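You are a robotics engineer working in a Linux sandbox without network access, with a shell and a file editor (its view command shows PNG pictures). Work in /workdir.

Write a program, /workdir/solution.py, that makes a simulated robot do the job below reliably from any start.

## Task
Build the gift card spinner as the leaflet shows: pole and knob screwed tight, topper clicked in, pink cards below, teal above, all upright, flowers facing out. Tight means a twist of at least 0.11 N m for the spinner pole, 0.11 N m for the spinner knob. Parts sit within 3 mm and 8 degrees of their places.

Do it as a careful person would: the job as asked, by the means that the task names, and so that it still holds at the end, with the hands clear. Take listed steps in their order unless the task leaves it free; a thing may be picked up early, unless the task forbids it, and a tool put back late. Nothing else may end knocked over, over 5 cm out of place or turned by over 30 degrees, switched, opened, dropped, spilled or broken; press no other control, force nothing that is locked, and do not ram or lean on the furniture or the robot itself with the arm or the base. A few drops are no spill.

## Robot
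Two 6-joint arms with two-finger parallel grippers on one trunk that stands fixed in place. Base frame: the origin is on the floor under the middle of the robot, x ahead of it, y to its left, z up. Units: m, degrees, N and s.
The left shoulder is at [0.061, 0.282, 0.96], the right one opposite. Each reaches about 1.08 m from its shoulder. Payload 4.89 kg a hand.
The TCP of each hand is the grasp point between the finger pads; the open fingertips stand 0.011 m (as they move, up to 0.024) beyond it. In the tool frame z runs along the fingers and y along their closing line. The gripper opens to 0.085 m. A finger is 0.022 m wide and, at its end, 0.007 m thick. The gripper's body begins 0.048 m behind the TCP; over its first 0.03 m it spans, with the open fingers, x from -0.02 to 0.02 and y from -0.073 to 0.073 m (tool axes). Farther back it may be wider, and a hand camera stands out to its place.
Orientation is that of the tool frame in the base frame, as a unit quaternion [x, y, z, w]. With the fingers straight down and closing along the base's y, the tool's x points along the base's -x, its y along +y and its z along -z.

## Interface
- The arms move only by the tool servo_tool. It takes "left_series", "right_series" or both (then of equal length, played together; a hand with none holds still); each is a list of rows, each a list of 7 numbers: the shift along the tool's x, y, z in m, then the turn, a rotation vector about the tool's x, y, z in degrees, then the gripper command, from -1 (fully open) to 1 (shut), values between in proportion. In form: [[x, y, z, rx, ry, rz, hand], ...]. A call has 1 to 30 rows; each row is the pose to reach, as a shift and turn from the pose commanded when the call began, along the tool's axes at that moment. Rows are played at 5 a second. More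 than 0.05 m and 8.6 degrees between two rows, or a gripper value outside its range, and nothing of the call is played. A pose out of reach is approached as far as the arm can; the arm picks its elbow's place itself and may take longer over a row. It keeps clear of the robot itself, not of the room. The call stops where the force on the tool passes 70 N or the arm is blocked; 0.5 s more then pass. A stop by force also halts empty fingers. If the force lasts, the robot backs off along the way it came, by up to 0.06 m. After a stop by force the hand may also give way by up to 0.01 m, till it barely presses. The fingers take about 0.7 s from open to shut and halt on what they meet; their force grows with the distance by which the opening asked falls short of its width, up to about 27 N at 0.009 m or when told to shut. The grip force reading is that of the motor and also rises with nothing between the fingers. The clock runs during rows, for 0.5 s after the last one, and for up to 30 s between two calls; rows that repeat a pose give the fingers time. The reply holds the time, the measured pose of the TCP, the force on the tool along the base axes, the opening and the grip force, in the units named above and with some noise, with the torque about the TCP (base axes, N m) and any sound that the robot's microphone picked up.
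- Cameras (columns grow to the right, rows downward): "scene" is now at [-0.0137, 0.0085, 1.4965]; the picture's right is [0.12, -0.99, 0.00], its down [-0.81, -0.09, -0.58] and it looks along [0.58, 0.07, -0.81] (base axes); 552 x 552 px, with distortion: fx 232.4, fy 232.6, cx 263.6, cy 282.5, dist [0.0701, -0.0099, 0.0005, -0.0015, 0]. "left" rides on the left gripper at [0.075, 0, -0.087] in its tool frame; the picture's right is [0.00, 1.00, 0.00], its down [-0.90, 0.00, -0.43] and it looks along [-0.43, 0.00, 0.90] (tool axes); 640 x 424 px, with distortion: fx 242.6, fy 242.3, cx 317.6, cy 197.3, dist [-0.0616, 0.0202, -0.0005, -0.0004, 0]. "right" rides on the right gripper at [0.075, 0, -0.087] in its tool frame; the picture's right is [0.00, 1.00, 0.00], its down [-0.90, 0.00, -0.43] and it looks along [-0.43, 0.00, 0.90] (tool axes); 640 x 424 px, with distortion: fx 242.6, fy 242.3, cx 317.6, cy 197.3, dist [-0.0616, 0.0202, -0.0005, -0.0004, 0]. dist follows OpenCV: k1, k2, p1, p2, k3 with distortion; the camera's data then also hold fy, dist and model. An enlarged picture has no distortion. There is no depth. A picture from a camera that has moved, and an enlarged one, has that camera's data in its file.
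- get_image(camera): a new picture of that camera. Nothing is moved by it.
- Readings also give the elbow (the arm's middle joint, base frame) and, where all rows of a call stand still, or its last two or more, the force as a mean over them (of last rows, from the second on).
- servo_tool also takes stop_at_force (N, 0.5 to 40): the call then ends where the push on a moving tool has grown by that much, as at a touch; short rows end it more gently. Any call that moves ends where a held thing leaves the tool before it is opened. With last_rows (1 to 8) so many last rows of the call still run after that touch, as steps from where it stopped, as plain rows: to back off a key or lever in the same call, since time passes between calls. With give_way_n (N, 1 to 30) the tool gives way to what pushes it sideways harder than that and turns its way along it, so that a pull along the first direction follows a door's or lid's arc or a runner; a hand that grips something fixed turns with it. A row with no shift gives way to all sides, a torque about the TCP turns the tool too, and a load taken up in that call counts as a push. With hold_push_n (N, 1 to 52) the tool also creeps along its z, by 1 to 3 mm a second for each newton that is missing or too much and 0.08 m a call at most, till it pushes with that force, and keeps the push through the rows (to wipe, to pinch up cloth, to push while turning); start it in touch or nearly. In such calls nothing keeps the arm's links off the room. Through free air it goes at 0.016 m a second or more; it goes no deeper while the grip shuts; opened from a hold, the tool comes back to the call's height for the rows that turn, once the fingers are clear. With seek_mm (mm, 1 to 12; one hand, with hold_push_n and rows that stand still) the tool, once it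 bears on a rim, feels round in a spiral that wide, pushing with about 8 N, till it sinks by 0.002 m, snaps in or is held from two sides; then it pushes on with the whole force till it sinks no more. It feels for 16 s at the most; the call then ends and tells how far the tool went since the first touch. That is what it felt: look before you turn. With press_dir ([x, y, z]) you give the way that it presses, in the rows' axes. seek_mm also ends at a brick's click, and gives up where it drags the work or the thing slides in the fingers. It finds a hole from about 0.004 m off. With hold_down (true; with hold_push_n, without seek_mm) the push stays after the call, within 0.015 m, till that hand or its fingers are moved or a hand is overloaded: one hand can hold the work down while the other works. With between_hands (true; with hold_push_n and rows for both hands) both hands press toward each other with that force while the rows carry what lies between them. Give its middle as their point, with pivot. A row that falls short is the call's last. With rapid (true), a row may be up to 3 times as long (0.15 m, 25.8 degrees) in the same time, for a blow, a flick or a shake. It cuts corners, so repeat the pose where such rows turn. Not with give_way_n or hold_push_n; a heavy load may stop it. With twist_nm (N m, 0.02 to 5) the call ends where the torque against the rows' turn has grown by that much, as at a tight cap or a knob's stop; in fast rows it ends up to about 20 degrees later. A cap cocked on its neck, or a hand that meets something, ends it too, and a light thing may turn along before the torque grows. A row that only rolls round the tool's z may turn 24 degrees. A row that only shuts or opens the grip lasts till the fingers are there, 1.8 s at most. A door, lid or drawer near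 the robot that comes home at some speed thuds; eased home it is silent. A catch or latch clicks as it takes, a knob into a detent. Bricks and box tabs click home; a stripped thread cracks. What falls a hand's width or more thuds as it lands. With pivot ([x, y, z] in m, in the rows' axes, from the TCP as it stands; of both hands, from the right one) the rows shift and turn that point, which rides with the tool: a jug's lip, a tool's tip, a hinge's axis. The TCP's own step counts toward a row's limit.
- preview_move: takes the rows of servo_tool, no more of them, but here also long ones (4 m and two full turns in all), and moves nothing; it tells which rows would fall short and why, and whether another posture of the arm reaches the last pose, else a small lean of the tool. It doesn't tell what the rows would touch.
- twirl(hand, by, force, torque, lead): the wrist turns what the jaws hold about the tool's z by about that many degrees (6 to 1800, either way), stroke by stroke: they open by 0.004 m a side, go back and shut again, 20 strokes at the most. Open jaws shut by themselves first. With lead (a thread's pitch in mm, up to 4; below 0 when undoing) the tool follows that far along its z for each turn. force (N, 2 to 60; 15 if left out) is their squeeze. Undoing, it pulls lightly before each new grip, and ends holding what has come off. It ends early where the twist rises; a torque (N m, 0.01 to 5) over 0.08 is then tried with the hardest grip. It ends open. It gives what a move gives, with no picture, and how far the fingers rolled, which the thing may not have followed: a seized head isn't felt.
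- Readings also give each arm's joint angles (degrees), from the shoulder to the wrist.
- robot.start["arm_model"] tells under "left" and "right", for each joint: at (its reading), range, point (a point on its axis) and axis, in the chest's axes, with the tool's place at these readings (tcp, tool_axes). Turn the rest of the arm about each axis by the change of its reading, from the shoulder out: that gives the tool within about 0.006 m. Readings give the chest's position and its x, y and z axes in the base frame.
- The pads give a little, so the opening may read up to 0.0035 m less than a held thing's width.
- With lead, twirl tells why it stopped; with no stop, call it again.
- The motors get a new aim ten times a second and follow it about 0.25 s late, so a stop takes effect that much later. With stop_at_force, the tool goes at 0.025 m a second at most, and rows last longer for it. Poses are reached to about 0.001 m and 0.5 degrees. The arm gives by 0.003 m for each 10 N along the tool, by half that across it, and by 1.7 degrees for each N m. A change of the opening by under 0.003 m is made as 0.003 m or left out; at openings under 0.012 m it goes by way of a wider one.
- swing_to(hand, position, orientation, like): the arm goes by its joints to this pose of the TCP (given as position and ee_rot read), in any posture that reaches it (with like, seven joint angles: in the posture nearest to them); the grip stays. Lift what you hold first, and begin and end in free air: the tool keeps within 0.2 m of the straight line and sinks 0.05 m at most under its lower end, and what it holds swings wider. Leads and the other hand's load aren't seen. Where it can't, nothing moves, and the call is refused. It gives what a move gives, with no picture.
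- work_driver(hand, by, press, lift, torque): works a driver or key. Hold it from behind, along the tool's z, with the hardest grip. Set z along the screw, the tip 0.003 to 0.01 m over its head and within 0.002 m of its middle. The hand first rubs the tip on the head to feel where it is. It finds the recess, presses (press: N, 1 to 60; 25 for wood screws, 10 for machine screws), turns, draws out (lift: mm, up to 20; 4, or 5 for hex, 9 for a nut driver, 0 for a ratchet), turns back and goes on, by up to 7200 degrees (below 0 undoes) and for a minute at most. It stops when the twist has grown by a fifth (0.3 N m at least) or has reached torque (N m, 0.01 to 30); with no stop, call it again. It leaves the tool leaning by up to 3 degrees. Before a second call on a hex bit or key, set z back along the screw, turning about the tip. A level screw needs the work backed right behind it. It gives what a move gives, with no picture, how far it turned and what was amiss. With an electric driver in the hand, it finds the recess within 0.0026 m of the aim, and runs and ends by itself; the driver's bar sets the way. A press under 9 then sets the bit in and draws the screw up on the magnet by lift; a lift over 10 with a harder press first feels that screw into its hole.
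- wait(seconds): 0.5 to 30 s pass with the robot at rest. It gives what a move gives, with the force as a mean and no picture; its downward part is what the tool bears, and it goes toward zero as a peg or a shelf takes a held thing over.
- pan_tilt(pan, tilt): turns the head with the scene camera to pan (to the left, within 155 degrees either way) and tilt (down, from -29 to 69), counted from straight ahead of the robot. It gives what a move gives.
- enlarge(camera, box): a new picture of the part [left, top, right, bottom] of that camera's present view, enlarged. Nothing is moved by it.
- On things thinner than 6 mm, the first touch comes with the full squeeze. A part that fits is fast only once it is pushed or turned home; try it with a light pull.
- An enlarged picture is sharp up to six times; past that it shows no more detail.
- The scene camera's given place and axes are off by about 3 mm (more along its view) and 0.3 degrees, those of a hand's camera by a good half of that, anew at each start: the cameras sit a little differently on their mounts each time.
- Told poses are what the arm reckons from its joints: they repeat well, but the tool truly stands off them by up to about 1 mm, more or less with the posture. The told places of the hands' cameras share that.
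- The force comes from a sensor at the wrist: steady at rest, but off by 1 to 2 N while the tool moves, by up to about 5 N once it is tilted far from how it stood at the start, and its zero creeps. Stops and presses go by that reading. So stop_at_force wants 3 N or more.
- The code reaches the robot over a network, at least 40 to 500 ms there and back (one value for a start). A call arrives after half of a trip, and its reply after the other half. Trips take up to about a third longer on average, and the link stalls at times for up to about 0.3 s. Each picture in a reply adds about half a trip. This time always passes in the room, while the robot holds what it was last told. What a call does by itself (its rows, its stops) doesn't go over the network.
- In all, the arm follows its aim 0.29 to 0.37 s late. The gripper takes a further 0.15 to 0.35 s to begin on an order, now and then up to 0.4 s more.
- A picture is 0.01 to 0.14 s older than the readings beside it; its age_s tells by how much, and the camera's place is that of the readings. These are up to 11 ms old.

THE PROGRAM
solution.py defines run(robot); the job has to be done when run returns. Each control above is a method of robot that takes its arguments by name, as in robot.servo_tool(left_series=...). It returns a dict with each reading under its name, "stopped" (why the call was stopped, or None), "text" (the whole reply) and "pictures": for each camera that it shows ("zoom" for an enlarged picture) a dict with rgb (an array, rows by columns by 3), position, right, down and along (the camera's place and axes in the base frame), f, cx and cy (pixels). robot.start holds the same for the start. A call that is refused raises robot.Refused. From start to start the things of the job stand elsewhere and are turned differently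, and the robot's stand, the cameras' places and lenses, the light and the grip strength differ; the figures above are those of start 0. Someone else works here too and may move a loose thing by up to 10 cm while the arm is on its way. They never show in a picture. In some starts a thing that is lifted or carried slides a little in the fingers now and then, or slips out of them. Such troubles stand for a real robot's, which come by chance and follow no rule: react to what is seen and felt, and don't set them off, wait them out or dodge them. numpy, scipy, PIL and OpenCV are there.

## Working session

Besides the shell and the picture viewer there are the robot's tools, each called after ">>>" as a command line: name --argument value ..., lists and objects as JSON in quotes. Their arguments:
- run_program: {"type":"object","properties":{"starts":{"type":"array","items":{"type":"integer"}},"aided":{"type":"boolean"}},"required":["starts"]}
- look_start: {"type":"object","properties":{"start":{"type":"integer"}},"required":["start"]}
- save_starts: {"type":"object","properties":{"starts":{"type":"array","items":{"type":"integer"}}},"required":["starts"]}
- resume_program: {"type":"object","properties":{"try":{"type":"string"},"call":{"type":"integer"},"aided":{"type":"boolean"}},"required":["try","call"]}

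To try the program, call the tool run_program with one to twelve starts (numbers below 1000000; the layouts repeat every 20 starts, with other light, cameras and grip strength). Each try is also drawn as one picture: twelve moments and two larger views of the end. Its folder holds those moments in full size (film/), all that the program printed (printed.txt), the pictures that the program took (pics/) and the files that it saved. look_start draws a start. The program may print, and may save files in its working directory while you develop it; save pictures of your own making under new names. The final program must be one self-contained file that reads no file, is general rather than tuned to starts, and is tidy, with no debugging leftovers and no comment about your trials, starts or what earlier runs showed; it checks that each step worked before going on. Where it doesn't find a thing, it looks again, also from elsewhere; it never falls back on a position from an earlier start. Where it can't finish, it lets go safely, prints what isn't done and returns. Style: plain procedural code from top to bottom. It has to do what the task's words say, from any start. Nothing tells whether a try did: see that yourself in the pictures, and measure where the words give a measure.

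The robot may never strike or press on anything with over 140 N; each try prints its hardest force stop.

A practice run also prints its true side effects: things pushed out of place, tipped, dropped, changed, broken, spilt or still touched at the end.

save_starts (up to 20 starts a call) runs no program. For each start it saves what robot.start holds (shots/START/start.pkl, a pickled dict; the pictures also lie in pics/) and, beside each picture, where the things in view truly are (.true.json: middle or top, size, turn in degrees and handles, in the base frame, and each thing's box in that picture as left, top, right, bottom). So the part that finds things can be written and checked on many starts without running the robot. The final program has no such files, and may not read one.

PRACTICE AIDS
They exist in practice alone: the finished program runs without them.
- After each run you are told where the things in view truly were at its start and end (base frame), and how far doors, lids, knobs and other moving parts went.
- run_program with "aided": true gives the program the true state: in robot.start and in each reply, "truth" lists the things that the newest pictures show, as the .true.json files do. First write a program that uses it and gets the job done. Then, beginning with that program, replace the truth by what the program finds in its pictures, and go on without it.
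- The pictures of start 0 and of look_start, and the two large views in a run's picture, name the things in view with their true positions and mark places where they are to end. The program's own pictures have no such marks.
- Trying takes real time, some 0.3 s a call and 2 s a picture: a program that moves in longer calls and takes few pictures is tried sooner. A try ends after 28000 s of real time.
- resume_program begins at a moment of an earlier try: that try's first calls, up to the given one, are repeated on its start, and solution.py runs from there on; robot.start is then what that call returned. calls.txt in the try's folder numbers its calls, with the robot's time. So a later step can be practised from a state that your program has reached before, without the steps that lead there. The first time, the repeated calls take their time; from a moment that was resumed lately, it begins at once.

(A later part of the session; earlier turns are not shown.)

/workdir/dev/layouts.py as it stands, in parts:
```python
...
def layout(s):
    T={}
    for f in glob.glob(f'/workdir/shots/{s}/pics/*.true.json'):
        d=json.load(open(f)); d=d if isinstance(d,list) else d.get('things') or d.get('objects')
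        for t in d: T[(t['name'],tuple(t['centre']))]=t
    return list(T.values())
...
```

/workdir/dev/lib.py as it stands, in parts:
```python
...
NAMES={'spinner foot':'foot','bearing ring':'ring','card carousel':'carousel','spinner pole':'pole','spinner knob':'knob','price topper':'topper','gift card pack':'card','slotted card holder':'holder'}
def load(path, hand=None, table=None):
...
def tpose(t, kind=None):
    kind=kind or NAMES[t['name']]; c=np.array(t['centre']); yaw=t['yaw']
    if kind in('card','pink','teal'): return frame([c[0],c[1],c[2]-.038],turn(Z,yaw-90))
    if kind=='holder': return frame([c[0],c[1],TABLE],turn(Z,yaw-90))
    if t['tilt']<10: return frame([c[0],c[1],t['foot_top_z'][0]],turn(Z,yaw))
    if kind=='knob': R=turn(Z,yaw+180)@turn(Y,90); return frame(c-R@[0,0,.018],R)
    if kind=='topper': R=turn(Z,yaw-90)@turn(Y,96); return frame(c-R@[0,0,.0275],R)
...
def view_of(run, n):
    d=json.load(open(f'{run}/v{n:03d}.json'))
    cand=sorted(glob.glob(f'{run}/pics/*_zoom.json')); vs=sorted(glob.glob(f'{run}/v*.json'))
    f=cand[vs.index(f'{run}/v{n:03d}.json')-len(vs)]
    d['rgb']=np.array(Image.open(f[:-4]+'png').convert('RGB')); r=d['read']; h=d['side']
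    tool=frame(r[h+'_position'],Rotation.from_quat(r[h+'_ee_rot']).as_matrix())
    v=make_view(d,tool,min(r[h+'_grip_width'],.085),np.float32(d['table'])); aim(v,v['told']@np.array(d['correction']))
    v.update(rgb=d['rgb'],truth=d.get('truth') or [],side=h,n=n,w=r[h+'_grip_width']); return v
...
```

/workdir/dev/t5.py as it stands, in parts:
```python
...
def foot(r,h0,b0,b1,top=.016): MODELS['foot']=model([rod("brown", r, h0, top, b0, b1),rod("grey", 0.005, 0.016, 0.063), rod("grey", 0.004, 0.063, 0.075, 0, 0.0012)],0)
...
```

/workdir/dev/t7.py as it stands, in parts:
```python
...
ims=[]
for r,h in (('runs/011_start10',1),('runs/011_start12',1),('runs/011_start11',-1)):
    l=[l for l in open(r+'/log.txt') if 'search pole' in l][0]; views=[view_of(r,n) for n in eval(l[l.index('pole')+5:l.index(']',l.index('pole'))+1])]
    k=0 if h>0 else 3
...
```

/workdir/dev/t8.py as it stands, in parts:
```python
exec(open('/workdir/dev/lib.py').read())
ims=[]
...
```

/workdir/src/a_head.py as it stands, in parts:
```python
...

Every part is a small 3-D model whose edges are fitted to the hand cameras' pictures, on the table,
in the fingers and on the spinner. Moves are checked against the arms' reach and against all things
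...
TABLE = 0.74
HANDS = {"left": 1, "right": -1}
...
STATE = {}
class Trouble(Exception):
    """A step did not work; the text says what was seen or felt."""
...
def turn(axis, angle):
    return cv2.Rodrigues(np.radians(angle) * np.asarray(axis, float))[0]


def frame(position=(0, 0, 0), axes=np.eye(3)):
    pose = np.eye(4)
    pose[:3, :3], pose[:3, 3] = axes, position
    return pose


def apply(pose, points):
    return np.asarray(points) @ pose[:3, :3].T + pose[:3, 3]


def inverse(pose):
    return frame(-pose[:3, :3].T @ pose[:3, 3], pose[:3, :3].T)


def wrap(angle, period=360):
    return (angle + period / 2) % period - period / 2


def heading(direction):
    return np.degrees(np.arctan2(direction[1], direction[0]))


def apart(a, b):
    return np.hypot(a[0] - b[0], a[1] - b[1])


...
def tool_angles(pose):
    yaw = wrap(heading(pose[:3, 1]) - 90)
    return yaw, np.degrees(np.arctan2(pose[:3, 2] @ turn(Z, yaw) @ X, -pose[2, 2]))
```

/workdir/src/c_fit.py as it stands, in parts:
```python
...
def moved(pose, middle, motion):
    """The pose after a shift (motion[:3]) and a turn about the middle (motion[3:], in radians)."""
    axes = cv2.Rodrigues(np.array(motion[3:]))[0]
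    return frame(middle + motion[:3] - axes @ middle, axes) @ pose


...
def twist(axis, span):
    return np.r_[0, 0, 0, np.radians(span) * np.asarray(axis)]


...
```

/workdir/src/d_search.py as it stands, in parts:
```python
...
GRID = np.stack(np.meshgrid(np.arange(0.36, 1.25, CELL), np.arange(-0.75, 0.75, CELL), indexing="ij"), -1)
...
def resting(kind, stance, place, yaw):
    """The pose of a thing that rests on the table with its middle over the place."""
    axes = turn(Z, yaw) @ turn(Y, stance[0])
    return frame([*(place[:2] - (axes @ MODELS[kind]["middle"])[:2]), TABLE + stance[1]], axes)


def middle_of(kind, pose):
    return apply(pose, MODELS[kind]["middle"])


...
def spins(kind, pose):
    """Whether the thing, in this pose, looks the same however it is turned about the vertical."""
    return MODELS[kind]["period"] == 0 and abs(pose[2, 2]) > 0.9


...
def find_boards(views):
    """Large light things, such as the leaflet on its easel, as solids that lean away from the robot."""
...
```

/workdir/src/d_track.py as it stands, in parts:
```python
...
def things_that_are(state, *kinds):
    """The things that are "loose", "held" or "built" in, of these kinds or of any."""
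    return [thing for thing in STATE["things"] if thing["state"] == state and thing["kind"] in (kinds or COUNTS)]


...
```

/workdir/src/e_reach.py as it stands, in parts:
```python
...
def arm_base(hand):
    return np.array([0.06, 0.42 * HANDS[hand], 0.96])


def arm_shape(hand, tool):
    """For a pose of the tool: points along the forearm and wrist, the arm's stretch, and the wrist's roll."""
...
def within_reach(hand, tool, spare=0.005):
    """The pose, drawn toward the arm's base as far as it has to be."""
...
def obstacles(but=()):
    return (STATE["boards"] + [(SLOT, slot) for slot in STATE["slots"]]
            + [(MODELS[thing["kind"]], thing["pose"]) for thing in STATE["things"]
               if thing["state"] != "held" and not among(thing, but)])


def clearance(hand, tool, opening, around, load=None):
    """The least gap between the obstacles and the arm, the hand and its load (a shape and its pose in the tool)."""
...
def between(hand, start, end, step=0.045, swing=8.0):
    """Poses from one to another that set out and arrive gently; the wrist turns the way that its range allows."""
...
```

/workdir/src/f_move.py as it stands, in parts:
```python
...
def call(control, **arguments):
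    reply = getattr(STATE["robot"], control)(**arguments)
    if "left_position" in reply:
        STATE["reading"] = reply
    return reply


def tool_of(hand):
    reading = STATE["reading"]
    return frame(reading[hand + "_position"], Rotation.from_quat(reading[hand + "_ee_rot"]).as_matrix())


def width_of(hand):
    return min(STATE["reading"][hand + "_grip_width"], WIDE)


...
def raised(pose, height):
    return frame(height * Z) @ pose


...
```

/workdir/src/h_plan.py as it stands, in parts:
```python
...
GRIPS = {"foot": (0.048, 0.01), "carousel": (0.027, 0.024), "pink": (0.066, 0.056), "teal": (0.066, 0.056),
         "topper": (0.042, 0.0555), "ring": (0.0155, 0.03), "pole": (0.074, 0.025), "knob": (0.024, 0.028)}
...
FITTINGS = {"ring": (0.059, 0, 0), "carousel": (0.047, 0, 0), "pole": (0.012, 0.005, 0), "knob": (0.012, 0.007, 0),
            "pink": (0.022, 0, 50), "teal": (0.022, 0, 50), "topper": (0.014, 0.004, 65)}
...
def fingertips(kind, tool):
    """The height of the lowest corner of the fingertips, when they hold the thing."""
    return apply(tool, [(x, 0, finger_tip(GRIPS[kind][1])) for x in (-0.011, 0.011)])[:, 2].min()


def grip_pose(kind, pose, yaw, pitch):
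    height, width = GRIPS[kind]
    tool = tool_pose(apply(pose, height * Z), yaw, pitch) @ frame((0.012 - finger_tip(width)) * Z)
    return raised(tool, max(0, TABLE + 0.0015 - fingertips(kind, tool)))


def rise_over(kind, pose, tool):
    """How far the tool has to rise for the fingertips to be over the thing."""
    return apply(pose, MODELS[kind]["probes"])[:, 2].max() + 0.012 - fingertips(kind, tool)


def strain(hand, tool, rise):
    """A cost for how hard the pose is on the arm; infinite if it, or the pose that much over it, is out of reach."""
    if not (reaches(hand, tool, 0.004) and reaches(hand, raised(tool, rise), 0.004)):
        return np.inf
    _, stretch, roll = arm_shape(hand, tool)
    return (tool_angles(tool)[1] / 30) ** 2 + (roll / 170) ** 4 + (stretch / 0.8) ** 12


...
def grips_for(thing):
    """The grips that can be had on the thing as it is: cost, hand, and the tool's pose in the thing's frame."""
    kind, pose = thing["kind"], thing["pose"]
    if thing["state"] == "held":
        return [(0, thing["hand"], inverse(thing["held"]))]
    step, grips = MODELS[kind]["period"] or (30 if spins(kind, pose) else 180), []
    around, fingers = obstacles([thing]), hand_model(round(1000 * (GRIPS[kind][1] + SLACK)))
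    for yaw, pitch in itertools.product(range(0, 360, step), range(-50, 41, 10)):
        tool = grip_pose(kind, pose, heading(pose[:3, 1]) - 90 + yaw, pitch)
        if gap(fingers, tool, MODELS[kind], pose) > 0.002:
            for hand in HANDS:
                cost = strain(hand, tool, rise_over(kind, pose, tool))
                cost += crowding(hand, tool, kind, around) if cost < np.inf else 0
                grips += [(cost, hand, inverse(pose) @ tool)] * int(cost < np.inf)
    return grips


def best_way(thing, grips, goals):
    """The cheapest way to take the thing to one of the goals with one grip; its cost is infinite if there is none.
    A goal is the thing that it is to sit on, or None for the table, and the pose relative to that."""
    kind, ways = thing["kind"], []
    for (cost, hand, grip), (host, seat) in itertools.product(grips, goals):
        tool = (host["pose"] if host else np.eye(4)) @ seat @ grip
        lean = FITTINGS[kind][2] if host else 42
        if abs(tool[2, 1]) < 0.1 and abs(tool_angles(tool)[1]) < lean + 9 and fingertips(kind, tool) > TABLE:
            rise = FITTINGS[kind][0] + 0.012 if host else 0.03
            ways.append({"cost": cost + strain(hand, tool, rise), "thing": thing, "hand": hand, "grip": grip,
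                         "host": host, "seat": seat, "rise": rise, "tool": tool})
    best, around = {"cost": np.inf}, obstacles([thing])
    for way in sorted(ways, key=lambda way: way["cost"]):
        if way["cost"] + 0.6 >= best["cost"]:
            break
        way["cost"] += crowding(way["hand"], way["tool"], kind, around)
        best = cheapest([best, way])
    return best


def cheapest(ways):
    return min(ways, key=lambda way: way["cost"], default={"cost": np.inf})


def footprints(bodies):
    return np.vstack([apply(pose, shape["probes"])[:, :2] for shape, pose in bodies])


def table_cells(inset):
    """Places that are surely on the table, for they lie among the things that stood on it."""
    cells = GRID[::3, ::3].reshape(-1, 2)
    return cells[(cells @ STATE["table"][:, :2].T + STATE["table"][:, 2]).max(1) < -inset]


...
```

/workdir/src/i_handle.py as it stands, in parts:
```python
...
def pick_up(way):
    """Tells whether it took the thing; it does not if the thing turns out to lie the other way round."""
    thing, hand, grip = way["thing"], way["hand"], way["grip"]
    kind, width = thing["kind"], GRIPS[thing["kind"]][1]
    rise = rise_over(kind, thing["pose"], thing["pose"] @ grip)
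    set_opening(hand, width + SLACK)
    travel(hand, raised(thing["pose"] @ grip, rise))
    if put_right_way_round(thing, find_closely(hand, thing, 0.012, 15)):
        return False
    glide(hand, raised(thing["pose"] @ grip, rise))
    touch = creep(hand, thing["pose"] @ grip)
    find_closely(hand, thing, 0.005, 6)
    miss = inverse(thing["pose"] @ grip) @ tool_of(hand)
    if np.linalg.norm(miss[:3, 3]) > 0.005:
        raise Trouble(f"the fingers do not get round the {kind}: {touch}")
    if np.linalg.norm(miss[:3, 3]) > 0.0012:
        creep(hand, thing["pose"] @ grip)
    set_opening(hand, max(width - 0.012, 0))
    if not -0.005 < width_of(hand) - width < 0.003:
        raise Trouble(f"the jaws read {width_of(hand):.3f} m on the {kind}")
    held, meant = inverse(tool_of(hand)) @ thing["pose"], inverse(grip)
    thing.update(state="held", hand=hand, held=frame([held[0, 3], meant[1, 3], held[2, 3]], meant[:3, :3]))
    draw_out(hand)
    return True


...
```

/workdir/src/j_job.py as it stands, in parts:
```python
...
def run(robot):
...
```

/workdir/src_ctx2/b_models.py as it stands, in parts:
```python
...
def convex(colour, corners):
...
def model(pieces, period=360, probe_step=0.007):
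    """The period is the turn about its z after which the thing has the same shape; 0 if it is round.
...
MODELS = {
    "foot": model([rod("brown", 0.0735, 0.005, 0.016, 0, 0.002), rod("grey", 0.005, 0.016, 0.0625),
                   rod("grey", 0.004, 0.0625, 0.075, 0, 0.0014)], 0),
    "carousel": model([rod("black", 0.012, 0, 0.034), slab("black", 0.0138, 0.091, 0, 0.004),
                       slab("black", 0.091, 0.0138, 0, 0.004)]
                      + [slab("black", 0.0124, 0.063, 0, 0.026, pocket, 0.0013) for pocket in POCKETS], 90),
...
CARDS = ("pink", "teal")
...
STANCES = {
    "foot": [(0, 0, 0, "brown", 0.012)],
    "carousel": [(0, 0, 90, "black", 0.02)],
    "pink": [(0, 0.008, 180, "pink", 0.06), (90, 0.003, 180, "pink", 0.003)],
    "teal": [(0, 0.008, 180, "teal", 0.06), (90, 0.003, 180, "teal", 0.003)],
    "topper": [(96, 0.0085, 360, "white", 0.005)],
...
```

```bash
cd /workdir; cat > dev/sim.py <<'E'
# kinematic dry run of the planner: sim.py starts...
__name__='x'
exec(open('/workdir/dev/layouts.py').read())
import pickle, traceback, os
class Refused(Exception): pass
class Fake:
    Refused=Refused
    def __init__(s,n):
        s.start=pickle.load(open(f'/workdir/shots/{n}/start.pkl','rb')); s.r={k:v for k,v in s.start.items() if k!='pictures'}; s.t=0; s.minclear=1
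    def pose(s,h): return frame(s.r[h+'_position'],Rotation.from_quat(s.r[h+'_ee_rot']).as_matrix())
    def servo_tool(s,**k):
        h='left' if 'left_series' in k else 'right'; rows=np.array(k[h+'_series']); p0=s.pose(h); last=np.eye(4)
        assert len(rows)<=30
        for r in rows:
            q=frame(r[:3],Rotation.from_rotvec(r[3:6],degrees=True).as_matrix()); d=inverse(last)@q; last=q
            if np.linalg.norm(d[:3,3])>.05 or np.degrees(Rotation.from_matrix(d[:3,:3]).magnitude())>8.6: raise Refused('row too long')
            _,st,roll=arm_shape(h,p0@q)
            if st>.8145 or abs(roll)>173: print('   REACH',h,round(st,3),round(roll))
        p=p0@last; s.t+=len(rows)*.2+.8
        s.r=dict(s.r); s.r[h+'_position']=p[:3,3]; s.r[h+'_ee_rot']=Rotation.from_matrix(p[:3,:3]).as_quat(); w=(1-rows[-1,6])/2*.085
        for t in STATE['things']:
            if t['state']=='held' and t['hand']==h or np.linalg.norm(apply(t['pose'],GRIPS.get(t['kind'],(9,))[0]*Z)-p[:3,3])<.025: w=max(w,GRIPS[t['kind']][1])
        s.r[h+'_grip_width']=w; s.r['stopped']=None
        return s.r
    def twirl(s,**k): s.t+=120; return {**s.r,'stopped':'torque'}
def get_bearings(): pass
def look_at(h,*t):
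    for thing in things_that_are("held"): thing["pose"] = tool_of(thing["hand"]) @ thing["held"]
def measure(*a): return 1
def put_right_way_round(*a): return False
def take_stock():
    if STATE['things']: return
    cards=[]
    for t in layout(N):
        k=NAMES.get(t['name'])
        if k=='card': cards.append(tpose(t))
        elif k and k!='holder': STATE['things'].append(dict(kind=k,pose=tpose(t),state='loose'))
    rng=np.random.default_rng(N)
    for side in(1,-1):
        c=[p for p in cards if p[1,3]*side>0]
        for p,k in zip(c,rng.permutation(['pink','pink','teal','teal'])): STATE['things'].append(dict(kind=str(k),pose=p,state='loose')); STATE['slots'].append(p)
    x=max(.98,max(t['pose'][0,3] for t in STATE['things'] if abs(t['pose'][1,3])<.25)+.05)
    STATE['boards']=[(model([convex('white',[(a+l,y,z) for a in(x,x+.2) for y in(-.18,.18) for l,z in((0,TABLE),(.05,TABLE+.28))])],probe_step=.02),np.eye(4))]
    STATE["table"] = ConvexHull(footprints(obstacles()[1:])).equations
    if len(STATE['things'])!=15: print('things',len(STATE['things']))
_carry=carry
def carry(way):
    t=way['thing']; a=tool_angles(t['pose']@way['grip']); b=tool_angles(way['tool'])
    if VERB or not way['host'] or way['cost']>9 or t['kind']=='topper': print(f"   {t['kind']} {way['hand']} {t['pose'][:2,3].round(2)} p{a[1]:.0f} -> {'spinner' if way['host'] else way['seat'][:2,3].round(2)} p{b[1]:.0f} cost {way['cost']:.1f}")
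    return _carry(way)
VERB=os.environ.get('V')
for N in map(int,sys.argv[1:]):
    print('start',N); t0=time.time(); R=Fake(N)
    try: run(R)
    except Exception: traceback.print_exc()
    print('   sim %.0f cpu %.0f'%(R.t,time.time()-t0),flush=True)
E
V=1 OMP_NUM_THREADS=1 python dev/sim.py 0
```

```text
start 0
   foot left [0.88 0.08] p10 -> [0.69 0.03] p10 cost 1.9
   ring left [0.6  0.16] p0 -> spinner p0 cost 4.3
   carousel left [0.73 0.27] p0 -> spinner p0 cost 2.1
   pole right [ 0.84 -0.1 ] p0 -> spinner p0 cost 1.9
   pink right [ 0.7  -0.34] p10 -> spinner p10 cost 2.1
   pink left [0.7  0.42] p10 -> spinner p10 cost 4.4
   pink left [0.74 0.42] p10 -> spinner p10 cost 3.0
   pink right [ 0.83 -0.29] p10 -> spinner p10 cost 3.3
   carousel right [ 0.73 -0.12] p0 -> spinner p0 cost 2.2
   knob left [0.72 0.14] p-50 -> [0.75 0.21] p40 cost 8.3
   knob left [0.75 0.21] p0 -> spinner p0 cost 2.2
   teal left [0.65 0.41] p0 -> spinner p0 cost 2.4
   teal left [0.79 0.42] p0 -> spinner p0 cost 2.4
   teal right [ 0.74 -0.32] p0 -> spinner p0 cost 2.5
   teal right [ 0.79 -0.3 ] p0 -> spinner p0 cost 2.5
Trying again: no hand can take the topper anywhere
Trying again: no hand can take the topper anywhere
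Trying again: no hand can take the topper anywhere
Trying again: no hand can take the topper anywhere
Trying again: no hand can take the topper anywhere
Trying again: no hand can take the topper anywhere
Trying again: no hand can take the topper anywhere
Trying again: no hand can take the topper anywhere
Trying again: no hand can take the topper anywhere
Trying again: no hand can take the topper anywhere
Not done: topper - no hand can take the topper anywhere
   sim 776 cpu 7
```

```bash
cd /workdir; export OMP_NUM_THREADS=1; (python dev/sim.py 1 2 3 4 5 6 7 8 9 10 > o1.txt 2>&1 & python dev/sim.py 11 12 13 14 15 16 17 18 19 > o2.txt 2>&1; wait); cat o1.txt o2.txt | uniq
```

```text
start 1
   carousel right [0.65 0.08] p0 -> [ 0.71 -0.11] p0 cost 1.5
   foot left [0.83 0.11] p0 -> [0.68 0.08] p0 cost 1.7
   knob left [0.65 0.19] p-50 -> [0.63 0.26] p40 cost 8.5
   topper right [ 0.57 -0.06] p-50 -> spinner p46 cost 10.0
The spinner is built.
   sim 806 cpu 8
start 2
   foot left [0.76 0.03] p0 -> [0.73 0.02] p0 cost 1.7
   knob left [0.9  0.09] p10 -> [0.64 0.27] p10 cost 102.5
   knob left [0.64 0.27] p-40 -> [0.65 0.25] p50 cost 8.7
   topper right [ 0.9  -0.09] p20 -> [0.65 0.23] p20 cost 17.9
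   topper left [0.65 0.23] p-30 -> spinner p66 cost 11.4
The spinner is built.
   sim 873 cpu 11
start 3
   foot right [ 0.87 -0.06] p10 -> [0.61 0.09] p10 cost 2.0
   ring left [0.95 0.2 ] p10 -> [0.63 0.26] p10 cost 6.5
   knob left [0.63 0.37] p40 -> [0.77 0.2 ] p-50 cost 9.0
   topper right [ 0.61 -0.34] p-50 -> spinner p46 cost 10.3
The spinner is built.
   sim 862 cpu 9
start 4
   foot right [ 0.78 -0.08] p0 -> [ 0.7  -0.06] p0 cost 1.6
   ring right [ 0.9  -0.05] p10 -> [ 0.84 -0.31] p10 cost 7.1
   knob left [0.96 0.23] p0 -> [0.74 0.11] p0 cost 103.2
   knob right [0.74 0.11] p40 -> [ 0.76 -0.24] p-50 cost 10.2
   topper right [ 0.95 -0.12] p0 -> [ 0.8  -0.25] p0 cost 12.3
   topper right [ 0.8  -0.25] p40 -> spinner p-56 cost 9.9
Trying again: the right hand finds no free way
   topper right [ 0.7  -0.06] p-0 -> spinner p-0 cost 3.7
Trying again: the right hand finds no free way
   topper right [ 0.7  -0.06] p-0 -> spinner p-0 cost 3.7
Trying again: the right hand finds no free way
   topper right [ 0.7  -0.06] p-0 -> spinner p-0 cost 3.7
Trying again: the right hand finds no free way
   topper right [ 0.7  -0.06] p-0 -> spinner p-0 cost 3.7
Trying again: the right hand finds no free way
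   topper right [ 0.7  -0.06] p-0 -> spinner p-0 cost 3.7
Trying again: the right hand finds no free way
   topper right [ 0.7  -0.06] p-0 -> spinner p-0 cost 3.7
Trying again: the right hand finds no free way
   topper right [ 0.7  -0.06] p-0 -> spinner p-0 cost 3.7
Trying again: the right hand finds no free way
   topper right [ 0.7  -0.06] p-0 -> spinner p-0 cost 3.7
Trying again: the right hand finds no free way
Not done: topper - the right hand finds no free way
   sim 891 cpu 14
start 5
   knob right [ 0.75 -0.23] p-10 -> [ 0.59 -0.31] p-10 cost 101.8
   knob right [ 0.59 -0.31] p40 -> [ 0.59 -0.31] p-50 cost 7.9
   topper right [ 0.86 -0.21] p0 -> [ 0.8  -0.21] p0 cost 11.2
   topper right [ 0.8  -0.21] p40 -> spinner p-56 cost 9.7
The spinner is built.
   sim 819 cpu 11
start 6
   carousel right [ 0.64 -0.02] p0 -> [ 0.59 -0.13] p0 cost 1.4
   foot left [0.81 0.16] p0 -> [0.71 0.04] p0 cost 1.6
   knob left [0.62 0.48] p-40 -> [0.59 0.32] p50 cost 8.2
   topper right [ 0.89 -0.12] p10 -> [ 0.59 -0.1 ] p10 cost 12.4
   topper right [ 0.59 -0.1 ] p-50 -> spinner p46 cost 9.8
The spinner is built.
   sim 853 cpu 8
start 7
   ring left [0.96 0.17] p10 -> [0.68 0.17] p10 cost 7.4
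   knob left [0.56 0.02] p-50 -> [0.55 0.11] p40 cost 8.2
   topper right [ 0.78 -0.36] p-30 -> spinner p66 cost 11.2
The spinner is built.
   sim 839 cpu 8
start 8
   knob left [0.86 0.16] p0 -> [0.55 0.2 ] p0 cost 101.9
   knob left [0.55 0.2 ] p40 -> [0.55 0.2 ] p-50 cost 8.1
   topper right [ 0.49 -0.36] p-40 -> spinner p56 cost 10.2
The spinner is built.
   sim 790 cpu 11
start 9
   foot right [ 0.77 -0.04] p0 -> [ 0.73 -0.01] p0 cost 1.7
   knob left [0.73 0.1 ] p-40 -> [0.58 0.1 ] p50 cost 9.2
   topper right [ 0.71 -0.32] p40 -> spinner p-56 cost 10.2
Trying again: the right hand finds no free way
   topper right [ 0.73 -0.01] p0 -> spinner p-0 cost 4.0
Trying again: the right hand finds no free way
   topper right [ 0.73 -0.01] p0 -> spinner p-0 cost 4.0
Trying again: the right hand finds no free way
   topper right [ 0.73 -0.01] p0 -> spinner p-0 cost 4.0
Trying again: the right hand finds no free way
   topper right [ 0.73 -0.01] p0 -> spinner p-0 cost 4.0
Trying again: the right hand finds no free way
   topper right [ 0.73 -0.01] p0 -> spinner p-0 cost 4.0
Trying again: the right hand finds no free way
   topper right [ 0.73 -0.01] p0 -> spinner p-0 cost 4.0
Trying again: the right hand finds no free way
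   topper right [ 0.73 -0.01] p0 -> spinner p-0 cost 4.0
Trying again: the right hand finds no free way
   topper right [ 0.73 -0.01] p0 -> spinner p-0 cost 4.0
Trying again: the right hand finds no free way
   topper right [ 0.73 -0.01] p0 -> spinner p-0 cost 4.0
Trying again: the right hand finds no free way
Not done: topper - the right hand finds no free way
   sim 851 cpu 12
start 10
   carousel right [0.72 0.09] p0 -> [ 0.66 -0.22] p0 cost 1.6
   foot left [0.89 0.09] p10 -> [0.71 0.04] p10 cost 2.0
   ring left [1.   0.32] p-40 -> [ 0.83 -0.27] p-40 cost 11.9
   pole right [ 0.9  -0.09] p10 -> [ 0.78 -0.26] p10 cost 3.7
   knob left [0.68 0.23] p-40 -> [ 0.66 -0.14] p50 cost 9.2
Trying again: no hand can take the topper anywhere
Not done: topper - no hand can take the topper anywhere
   sim 913 cpu 10
start 11
   foot left [0.78 0.08] p0 -> [0.71 0.04] p0 cost 1.6
   pole left [0.92 0.03] p20 -> [0.7  0.23] p20 cost 4.2
   knob left [0.96 0.46] p10 -> [0.68 0.24] p10 cost 102.3
   knob left [0.68 0.24] p-40 -> [0.68 0.23] p50 cost 8.5
   topper left [0.86 0.19] p40 -> spinner p-56 cost 10.0
Trying again: the left hand finds no free way
   topper left [0.71 0.04] p0 -> spinner p0 cost 3.8
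Trying again: the left hand finds no free way
   topper left [0.71 0.04] p0 -> spinner p0 cost 3.8
Trying again: the left hand finds no free way
   topper left [0.71 0.04] p0 -> spinner p0 cost 3.8
Trying again: the left hand finds no free way
   topper left [0.71 0.04] p0 -> spinner p0 cost 3.8
Trying again: the left hand finds no free way
   topper left [0.71 0.04] p0 -> spinner p0 cost 3.8
Trying again: the left hand finds no free way
   topper left [0.71 0.04] p0 -> spinner p0 cost 3.8
Trying again: the left hand finds no free way
   topper left [0.71 0.04] p0 -> spinner p0 cost 3.8
Trying again: the left hand finds no free way
   topper left [0.71 0.04] p0 -> spinner p0 cost 3.8
Trying again: the left hand finds no free way
   topper left [0.71 0.04] p0 -> spinner p0 cost 3.8
Trying again: the left hand finds no free way
Not done: topper - the left hand finds no free way
   sim 873 cpu 14
start 12
   pole right [ 0.94 -0.16] p10 -> [ 0.77 -0.23] p10 cost 3.7
   knob right [0.92 0.02] p20 -> [ 0.6  -0.23] p20 cost 106.4
   knob right [ 0.6  -0.23] p-40 -> [ 0.62 -0.23] p50 cost 8.1
   topper right [ 0.86 -0.07] p-40 -> spinner p56 cost 10.8
The spinner is built.
   sim 834 cpu 11
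start 13
   ring left [0.63 0.08] p0 -> [0.55 0.03] p0 cost 1.4
   foot left [0.8 0.1] p0 -> [0.71 0.04] p0 cost 1.6
   pole left [ 0.88 -0.03] p10 -> [0.77 0.22] p10 cost 3.9
   knob left [0.86 0.41] p0 -> [0.56 0.26] p0 cost 101.9
   knob left [0.56 0.26] p-40 -> [0.56 0.26] p50 cost 8.3
   topper right [ 0.65 -0.38] p-40 -> spinner p56 cost 10.1
The spinner is built.
   sim 856 cpu 14
start 14
   knob left [0.72 0.14] p0 -> [0.52 0.1 ] p0 cost 101.4
   knob left [0.52 0.1 ] p0 -> [0.5  0.11] p0 cost 101.3
   knob left [0.5  0.11] p0 -> [0.49 0.11] p0 cost 101.3
   knob left [0.49 0.11] p0 -> [0.49 0.12] p0 cost 101.3
   knob left [0.49 0.12] p0 -> [0.49 0.13] p0 cost 101.3
   knob left [0.49 0.13] p0 -> [0.49 0.14] p0 cost 101.3
   knob left [0.49 0.14] p0 -> [0.49 0.15] p0 cost 101.3
   knob left [0.49 0.15] p0 -> [0.49 0.15] p0 cost 101.3
Not done: knob, teal, teal, teal, teal, topper - it takes too many moves
   sim 623 cpu 51
start 15
   knob right [ 0.62 -0.01] p0 -> [ 0.7  -0.21] p0 cost 1.6
   foot right [ 0.76 -0.07] p0 -> [ 0.72 -0.03] p0 cost 1.6
   knob right [ 0.7  -0.21] p-40 -> [ 0.74 -0.22] p50 cost 8.4
   topper right [ 0.67 -0.32] p40 -> spinner p-56 cost 10.0
Trying again: the right hand finds no free way
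   topper right [ 0.72 -0.03] p0 -> spinner p0 cost 3.9
Trying again: the right hand finds no free way
   topper right [ 0.72 -0.03] p0 -> spinner p0 cost 3.9
Trying again: the right hand finds no free way
   topper right [ 0.72 -0.03] p0 -> spinner p0 cost 3.9
Trying again: the right hand finds no free way
   topper right [ 0.72 -0.03] p0 -> spinner p0 cost 3.9
Trying again: the right hand finds no free way
   topper right [ 0.72 -0.03] p0 -> spinner p0 cost 3.9
Trying again: the right hand finds no free way
   topper right [ 0.72 -0.03] p0 -> spinner p0 cost 3.9
Trying again: the right hand finds no free way
   topper right [ 0.72 -0.03] p0 -> spinner p0 cost 3.9
Trying again: the right hand finds no free way
   topper right [ 0.72 -0.03] p0 -> spinner p0 cost 3.9
Trying again: the right hand finds no free way
   topper right [ 0.72 -0.03] p0 -> spinner p0 cost 3.9
Trying again: the right hand finds no free way
Not done: topper - the right hand finds no free way
   sim 871 cpu 11
start 16
   foot right [0.77 0.  ] p10 -> [ 0.74 -0.  ] p10 cost 1.8
   knob left [0.9  0.18] p0 -> [0.53 0.18] p0 cost 102.1
   knob left [0.53 0.18] p-40 -> [0.53 0.18] p50 cost 8.3
   topper right [ 0.56 -0.47] p-50 -> spinner p46 cost 10.3
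The spinner is built.
   sim 804 cpu 12
start 17
   foot left [0.77 0.02] p10 -> [ 0.74 -0.  ] p10 cost 1.7
   knob left [0.6  0.36] p40 -> [0.56 0.26] p-50 cost 8.3
   topper right [ 0.59 -0.46] p40 -> spinner p-56 cost 11.9
Trying again: the right hand finds no free way
   topper left [ 0.74 -0.  ] p0 -> spinner p0 cost 4.2
The spinner is built.
   sim 830 cpu 8
start 18
   foot left [0.83 0.08] p0 -> [0.61 0.15] p0 cost 1.7
   knob left [0.89 0.26] p10 -> [0.81 0.27] p10 cost 101.9
   knob left [0.81 0.27] p0 -> [ 0.6  -0.03] p0 cost 101.5
   knob right [ 0.6  -0.03] p-40 -> [ 0.59 -0.04] p50 cost 8.0
   topper right [ 0.59 -0.33] p-50 -> spinner p46 cost 9.8
The spinner is built.
   sim 895 cpu 17
start 19
   foot left [0.74 0.07] p0 -> [0.73 0.01] p0 cost 1.6
   knob left [0.89 0.18] p40 -> [0.77 0.2 ] p-50 cost 8.3
   topper left [0.58 0.02] p10 -> [0.57 0.13] p10 cost 12.1
   topper left [0.57 0.13] p-50 -> spinner p46 cost 9.8
The spinner is built.
   sim 857 cpu 9
```

```bash
cd /workdir; python - <<'E'
p='src/h_plan.py'; s=open(p).read()
s=s.replace('range(-50, 41, 10)','range(-60, 41, 10)')
s=s.replace('''        lean = FITTINGS[kind][2] if host else 42
        if abs(tool[2, 1]) < 0.1 and abs(tool_angles(tool)[1]) < lean + 9 and fingertips(kind, tool) > TABLE:
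''','''        least, most = (-FITTINGS[kind][2] - 9, FITTINGS[kind][2] + 9) if host else (-65, 45)
        if abs(tool[2, 1]) < 0.1 and least < tool_angles(tool)[1] < most and fingertips(kind, tool) > TABLE:
''')
i=s.index('def table_cells'); 
s=s[:i]+'''def table_cells():
    """Places that are surely on the table, for they lie among the things that stood on it; and by how far."""
    cells = GRID[::3, ::3].reshape(-1, 2)
    inset = -(cells @ STATE["table"][:, :2].T + STATE["table"][:, 2]).max(1)
    return cells[inset > 0.015], inset[inset > 0.015]


def free_spots(thing, reserved):
    """A few places within easy reach where the thing has room, the best first."""
    (cells, inset), radius = table_cells(), np.linalg.norm(MODELS[thing["kind"]]["probes"][:, :2], axis=1).max()
    room = cKDTree(footprints(obstacles([thing]) + reserved)).query(cells)[0] - radius
    reach = np.min([np.linalg.norm(cells - arm_base(hand)[:2], axis=1) for hand in HANDS], axis=0)
    worth = (np.minimum(room, 0.08) + np.minimum(inset, 0.05) - 0.5 * np.maximum(reach - 0.74, 0)
             - 0.08 * np.linalg.norm(cells - thing["pose"][:2, 3], axis=1))
    worth[(room < max(0.018, 0.045 - radius)) | (reach > 0.84) | (reach < 0.5)] = -np.inf
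    spots = []
    while len(spots) < 8 and worth.max() > -np.inf:
        spots.append(cells[worth.argmax()])
        worth[np.linalg.norm(cells - spots[-1], axis=1) < 0.06] = -np.inf
    return spots


def places_to_rest(thing, reserved):
    """For one spot after another: groups of like goals, and the goals that stand there. Cards go into empty slots."""
    kind = thing["kind"]
    if kind in CARDS:
        yield [[(None, slot @ frame(axes=turn(Z, yaw)))] for slot in STATE["slots"] for yaw in (0, 180)
               if all(apart(slot[:3, 3], card["pose"][:3, 3]) > 0.03 for card in things_that_are("loose", *CARDS))], []
        return
    for spot in free_spots(thing, reserved):
        goals = [(None, resting(kind, stance, spot, yaw)) for stance in STANCES[kind] for yaw in range(0, 360, 30)]
        standing = [goal for goal in goals if goal[1][2, 2] > 0.9]
        yield [standing] + [[goal] for goal in goals if goal[1][2, 2] < 0.9], standing


def cost_from(thing, pose, onward, standing):
    """What it would cost to take the thing from this pose to an onward goal, or first to stand it up."""
    now = dict(thing)
    thing.update(pose=pose, state="loose")
    grips = grips_for(thing)
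    costs = [best_way(thing, grips, onward)["cost"], 100]
    if pose[2, 2] < 0.9:
        costs.append(best_way(thing, grips, standing)["cost"] + 15)
    thing.update(now)
    return min(costs)


def way_to_table(thing, onward=(), reserved=()):
    """The best way to set the thing down with room round it, so that it can go on to the onward goals."""
    grips, best = grips_for(thing), {"cost": np.inf}
    for groups, standing in places_to_rest(thing, list(reserved)):
        for way in (best_way(thing, grips, goals) for goals in groups):
            if onward and way["cost"] < best["cost"]:
                way["cost"] += cost_from(thing, way["seat"], onward, standing)
            best = cheapest([best, way])
        if best["cost"] < 15:
            break
    if best["cost"] == np.inf:
        raise Trouble(f"no hand can take the {thing['kind']} anywhere")
    return best


def place_for_foot(foot):
    """The nearest place at which both arms reach all round the spinner, and the loose parts that are in its way."""
    cells, inset = table_cells()
    cells, inset = np.vstack([foot["pose"][:2, 3], cells]), np.r_[1, inset]
    parts = things_that_are("loose", "carousel", "ring", "pole", "knob", "topper")
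    in_way = np.array([np.linalg.norm(cells - middle_of(part["kind"], part["pose"])[:2], axis=1)
                       < (0.15 if part["kind"] == "carousel" else 0.122) for part in parts])
    reach = np.max([np.linalg.norm(cells - arm_base(hand)[:2], axis=1) for hand in HANDS], axis=0)
    room = cKDTree(footprints(obstacles([foot, *parts]))).query(cells)[0]
    cost = (np.linalg.norm(cells - cells[0], axis=1) + 0.2 * in_way.sum(0) + 20 * np.maximum(reach - 0.8, 0)
            + 100 * np.maximum(0.095 - room, 0) + 8 * np.maximum(0.06 - inset, 0))
    cost[0] -= 0.12
    best = cost.argmin()
    return cells[best], [part for part, flags in zip(parts, in_way) if flags[best]]


'''
open(p,'w').write(s)
E
cat > dev/d1.py <<'E'
import sys
N=int(sys.argv[1]); sys.argv=sys.argv[:1]
exec(open('/workdir/dev/sim.py').read())
ORDER=ORDER[:-1]; R=Fake(N); run(R)
t=things_that_are('loose','topper')[0]; kind='topper'; pose=t['pose']
print(pose[:3,3], STATE['boards'][0][0]['points'].min(0))
for yaw,pitch in itertools.product((0,180),range(-60,41,10)):
    tool=grip_pose(kind,pose,heading(pose[:3,1])-90+yaw,pitch); h='right'
    print(round(tool_angles(tool)[0]),pitch,np.round(arm_shape(h,tool)[1:],3),round(arm_shape(h,raised(tool,rise_over(kind,pose,tool)))[1],3),[round(clearance(h,tool,.072,o),3) for o in(STATE['boards'],obstacles([t])[1:],[(MODELS[kind],pose)])])
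E
export OMP_NUM_THREADS=1; python dev/d1.py 0; python dev/d1.py 10;  python - <<'E'
exec(open('/workdir/dev/lib.py').read())
for r in ('runs/011_start0','runs/011_start10'):
    l=[l for l in open(r+'/log.txt') if 'search pole' in l][0]; views=[view_of(r,n) for n in eval(l[l.index('pole')+5:l.index(']',l.index('pole'))+1])]
    for sh,_ in find_boards(views): print(sh['pieces'][0]['corners'][sh['pieces'][0]['corners'][:,2]<.8][:,:2].round(2).tolist())
    print([ (t['name'],t['centre'],t['size'],t['yaw'],t['tilt']) for t in {t['name']:t for v in views for t in v['truth'] if t['name'] not in NAMES}.values()])
E
```

```text
   foot left [0.88 0.08] p10 -> [0.69 0.03] p10 cost 1.9
   knob left [0.72 0.14] p-50 -> [0.74 0.2 ] p40 cost 8.3
The spinner is built.
[ 0.947  -0.0783  0.7489] [ 0.997 -0.18   0.74 ]
9 -60 [1.147 1.629] 1.147 [np.float64(-0.104), np.float64(0.084), np.float64(0.008)]
9 -50 [1.108 2.139] 1.109 [np.float64(-0.103), np.float64(0.12), np.float64(0.008)]
9 -40 [1.066 2.617] 1.068 [np.float64(-0.123), np.float64(0.122), np.float64(0.008)]
9 -30 [1.022 3.053] 1.023 [np.float64(-0.098), np.float64(0.105), np.float64(0.008)]
9 -20 [0.975 3.435] 0.977 [np.float64(-0.081), np.float64(0.088), np.float64(0.008)]
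9 -10 [0.929 3.747] 0.931 [np.float64(-0.04), np.float64(0.072), np.float64(0.008)]
9 0 [0.884 3.972] 0.885 [np.float64(-0.013), np.float64(0.056), np.float64(0.008)]
9 10 [0.842 4.092] 0.843 [np.float64(-0.008), np.float64(0.04), np.float64(0.008)]
9 20 [0.804 4.088] 0.805 [np.float64(-0.008), np.float64(0.036), np.float64(0.008)]
9 30 [0.774 3.941] 0.773 [np.float64(-0.008), np.float64(0.031), np.float64(0.008)]
9 40 [0.752 3.639] 0.749 [np.float64(-0.008), np.float64(0.031), np.float64(0.008)]
-171 -60 [   0.738 -177.451] 0.733 [np.float64(-0.006), np.float64(-0.01), np.float64(-0.003)]
-171 -50 [   0.739 -176.827] 0.736 [np.float64(-0.007), np.float64(0.026), np.float64(0.008)]
-171 -40 [   0.752 -176.361] 0.749 [np.float64(-0.008), np.float64(0.042), np.float64(0.008)]
-171 -30 [   0.774 -176.059] 0.773 [np.float64(-0.012), np.float64(0.038), np.float64(0.008)]
-171 -20 [   0.804 -175.912] 0.805 [np.float64(-0.033), np.float64(0.08), np.float64(0.008)]
-171 -10 [   0.842 -175.908] 0.843 [np.float64(-0.056), np.float64(0.097), np.float64(0.008)]
-171 0 [   0.884 -176.028] 0.885 [np.float64(-0.08), np.float64(0.113), np.float64(0.008)]
-171 10 [   0.929 -176.253] 0.931 [np.float64(-0.098), np.float64(0.129), np.float64(0.008)]
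-171 20 [   0.975 -176.565] 0.977 [np.float64(-0.091), np.float64(0.142), np.float64(0.008)]
-171 30 [   1.022 -176.947] 1.023 [np.float64(-0.098), np.float64(0.155), np.float64(0.008)]
-171 40 [   1.066 -177.383] 1.068 [np.float64(-0.123), np.float64(0.151), np.float64(0.008)]
   carousel right [0.72 0.09] p0 -> [ 0.78 -0.26] p0 cost 1.7
   foot left [0.89 0.09] p10 -> [0.71 0.04] p10 cost 2.0
   ring left [1.   0.32] p10 -> [0.76 0.19] p10 cost 7.0
   pole right [ 0.9  -0.09] p10 -> [ 0.78 -0.26] p10 cost 3.7
   knob left [0.68 0.23] p-50 -> [0.7 0.2] p40 cost 9.1
The spinner is built.
[ 0.9588 -0.1945  0.7489] [ 1.0088 -0.18    0.74  ]
111 -60 [  0.826 -88.092] 0.824 [np.float64(0.024), np.float64(-0.046), np.float64(0.008)]
111 -50 [  0.82  -90.932] 0.819 [np.float64(0.022), np.float64(-0.029), np.float64(0.008)]
111 -40 [  0.815 -93.29 ] 0.815 [np.float64(0.02), np.float64(-0.002), np.float64(0.008)]
111 -30 [  0.812 -95.484] 0.813 [np.float64(0.018), np.float64(0.034), np.float64(0.008)]
111 -20 [  0.811 -97.676] 0.812 [np.float64(0.016), np.float64(0.072), np.float64(0.008)]
111 -10 [  0.812 -99.982] 0.813 [np.float64(0.013), np.float64(0.089), np.float64(0.008)]
111 0 [   0.814 -102.505] 0.816 [np.float64(0.009), np.float64(0.106), np.float64(0.008)]
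111 10 [   0.819 -105.363] 0.821 [np.float64(0.005), np.float64(0.108), np.float64(0.008)]
111 20 [   0.825 -108.706] 0.827 [np.float64(0.0), np.float64(0.097), np.float64(0.008)]
111 30 [   0.834 -112.747] 0.835 [np.float64(-0.003), np.float64(0.086), np.float64(0.008)]
111 40 [   0.844 -117.803] 0.845 [np.float64(-0.005), np.float64(0.077), np.float64(0.008)]
-69 -60 [ 0.874 46.883] 0.874 [np.float64(-0.006), np.float64(0.084), np.float64(0.008)]
-69 -50 [ 0.857 55.648] 0.857 [np.float64(-0.006), np.float64(0.103), np.float64(0.008)]
-69 -40 [ 0.844 62.197] 0.845 [np.float64(-0.005), np.float64(0.114), np.float64(0.008)]
-69 -30 [ 0.834 67.253] 0.835 [np.float64(-0.003), np.float64(0.098), np.float64(0.008)]
-69 -20 [ 0.825 71.294] 0.827 [np.float64(0.0), np.float64(0.08), np.float64(0.008)]
-69 -10 [ 0.819 74.637] 0.821 [np.float64(0.005), np.float64(0.064), np.float64(0.008)]
-69 0 [ 0.814 77.495] 0.816 [np.float64(0.009), np.float64(0.048), np.float64(0.008)]
-69 10 [ 0.812 80.018] 0.813 [np.float64(0.013), np.float64(0.033), np.float64(0.008)]
-69 20 [ 0.811 82.324] 0.812 [np.float64(0.016), np.float64(0.035), np.float64(0.008)]
-69 30 [ 0.812 84.516] 0.813 [np.float64(0.018), np.float64(0.032), np.float64(0.008)]
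-69 40 [ 0.815 86.71 ] 0.815 [np.float64(0.02), np.float64(-0.002), np.float64(0.008)]
[[1.12, -0.13], [1.13, -0.12], [1.13, -0.05], [1.1, 0.02], [1.05, 0.05], [1.04, 0.04], [1.04, -0.08]]
[[1.19, 0.35], [1.07, 0.35], [1.05, 0.34], [1.04, 0.07], [1.05, 0.06], [1.19, 0.09], [1.2, 0.1], [1.2, 0.34]]
[('sign block', [0.88, -0.155, 0.751], [0.044, 0.044, 0.022], -90.0, 0)]
[[1.15, -0.23], [1.22, -0.14], [1.21, 0.26], [1.19, 0.27], [1.11, 0.28], [1.1, 0.27], [1.05, -0.14]]
[]
```

```bash
cd /workdir; python - <<'E'
p='src/h_plan.py'; s=open(p).read()
s=s.replace('''    for yaw, pitch in itertools.product(range(0, 360, step), range(-60, 41, 10)):
        tool = grip_pose(kind, pose, heading(pose[:3, 1]) - 90 + yaw, pitch)
''','''    skews = (0, -15, 15) if pose[2, 2] < 0.9 else (0,)
    for yaw, skew, pitch in itertools.product(range(0, 360, step), skews, range(-60, 41, 10)):
        tool = grip_pose(kind, pose, heading(pose[:3, 1]) - 90 + yaw + skew, pitch)
''').replace('''cost = strain(hand, tool, rise_over(kind, pose, tool))
''','''cost = strain(hand, tool, rise_over(kind, pose, tool)) + abs(skew) / 2
''').replace('''the tool's pose in the thing's frame."""''','''the tool's pose in the thing's frame.
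    A lying thing may be taken a little askew, for the closing jaws turn it straight."""''')
open(p,'w').write(s)
p='src/i_handle.py'; s=open(p).read()
s=s.replace('''    held, meant = inverse(tool_of(hand)) @ thing["pose"], inverse(grip)
    thing.update(state="held", hand=hand, held=frame([held[0, 3], meant[1, 3], held[2, 3]], meant[:3, :3]))
''','''    tool, pose = tool_of(hand), thing["pose"]
    skew = 0 if spins(kind, pose) else wrap(heading(tool[:3, 1]) - heading(pose[:3, 1]), 90)
    held = inverse(tool) @ moved(pose, apply(pose, GRIPS[kind][0] * Z), twist(Z, skew))
    thing.update(state="held", hand=hand, held=frame(held[:3, 3] * [1, 0, 1], held[:3, :3]))
''')
open(p,'w').write(s)
p='dev/sim.py'; s=open(p).read()
s=s.replace("x=max(.98,max(t['pose'][0,3] for t in STATE['things'] if abs(t['pose'][1,3])<.25)+.05)","x=max(.98,max(t['pose'][0,3] for t in STATE['things'] if abs(t['pose'][1,3])<.25)+.08)")
open(p,'w').write(s)
E
cat > dev/d1.py <<'E'
import sys
N=int(sys.argv[1]); sys.argv=sys.argv[:1]
exec(open('/workdir/dev/sim.py').read())
_route=route
def route(hand,start,goal,opening,load):
    try: return _route(hand,start,goal,opening,load)
    except Trouble:
        for p in(start,goal): print(p[:3,3],tool_angles(p),arm_shape(hand,p)[1:],clearance(hand,p,opening,obstacles(),load))
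        for h in(1.05,1.1,1.15):
            up,down=(within_reach(hand, frame([*pose[:2, 3], h], pose[:3, :3]), 0.002) for pose in (start, goal))
            for a,b in((start,up),(up,down),(down,goal)): print(h,np.round([(arm_shape(hand,p)[1],clearance(hand,p,opening,obstacles(),load)) for p in between(hand,a,b,.02,10)],3).T)
        sys.exit()
R=Fake(N); run(R)
E
export OMP_NUM_THREADS=1; python dev/d1.py 9
```

```text
   foot right [ 0.77 -0.04] p0 -> [ 0.73 -0.01] p0 cost 1.7
   knob left [0.73 0.1 ] p-50 -> [0.69 0.15] p40 cost 9.5
   topper right [ 0.71 -0.32] p40 -> spinner p-56 cost 10.2
[ 0.729  -0.0315  1.0286] (np.float64(-90.00000000000001), np.float64(-55.99999999999999)) (np.float64(0.6138346893884354), np.float64(98.57039240841286)) 0.014468847553439627
[ 0.729  -0.012   1.0406] (np.float64(90.0), np.float64(7.016709298534876e-15)) (np.float64(0.7459495441505776), np.float64(-68.24619010656619)) 0.02891915718659093
1.05 [[0.617 0.621]
 [0.022 0.028]]
1.05 [[0.639 0.659 0.678 0.698 0.719 0.739 0.758 0.777 0.795 0.811 0.825 0.837 0.845 0.851 0.853 0.853 0.849 0.844 0.836 0.827 0.817 0.807 0.798 0.789 0.781 0.773
  0.767 0.762 0.757 0.753 0.75 ]
 [0.027 0.026 0.026 0.025 0.025 0.025 0.026 0.025 0.026 0.026 0.025 0.025 0.026 0.026 0.026 0.026 0.027 0.03  0.032 0.029 0.03  0.031 0.032 0.034 0.035 0.036
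  0.037 0.037 0.038 0.038 0.038]]
1.05 [[0.746]
 [0.029]]
1.1 [[0.617 0.623 0.629 0.635 0.64 ]
 [0.022 0.031 0.03  0.044 0.055]]
1.1 [[0.659 0.678 0.699 0.719 0.739 0.76  0.779 0.798 0.816 0.832 0.846 0.858 0.867 0.872 0.875 0.875 0.871 0.866 0.858 0.849 0.84  0.83  0.821 0.812 0.804 0.797
  0.79  0.785 0.78  0.777 0.773]
 [0.055 0.056 0.056 0.056 0.057 0.057 0.057 0.058 0.058 0.058 0.059 0.059 0.059 0.06  0.06  0.06  0.06  0.061 0.061 0.061 0.061 0.061 0.06  0.06  0.06  0.06
  0.059 0.059 0.058 0.058 0.057]]
1.1 [[0.768 0.759 0.751 0.746]
 [0.045 0.059 0.041 0.029]]
1.15 [[0.617 0.622 0.628 0.635 0.643 0.651 0.657 0.662]
 [0.022 0.03  0.041 0.045 0.062 0.078 0.091 0.102]]
1.15 [[0.681 0.701 0.722 0.742 0.763 0.783 0.803 0.822 0.84  0.856 0.87  0.881 0.89  0.896 0.899 0.898 0.895 0.89  0.883 0.874 0.865 0.855 0.846 0.837 0.829 0.822
  0.816 0.811 0.806 0.802 0.799]
 [0.102 0.103 0.104 0.104 0.105 0.105 0.106 0.106 0.107 0.107 0.108 0.108 0.109 0.109 0.11  0.11  0.11  0.111 0.111 0.111 0.111 0.11  0.11  0.11  0.11  0.109
  0.109 0.108 0.108 0.107 0.107]]
1.15 [[0.794 0.788 0.78  0.771 0.763 0.756 0.75  0.746]
 [0.097 0.085 0.07  0.053 0.036 0.051 0.039 0.029]]
```

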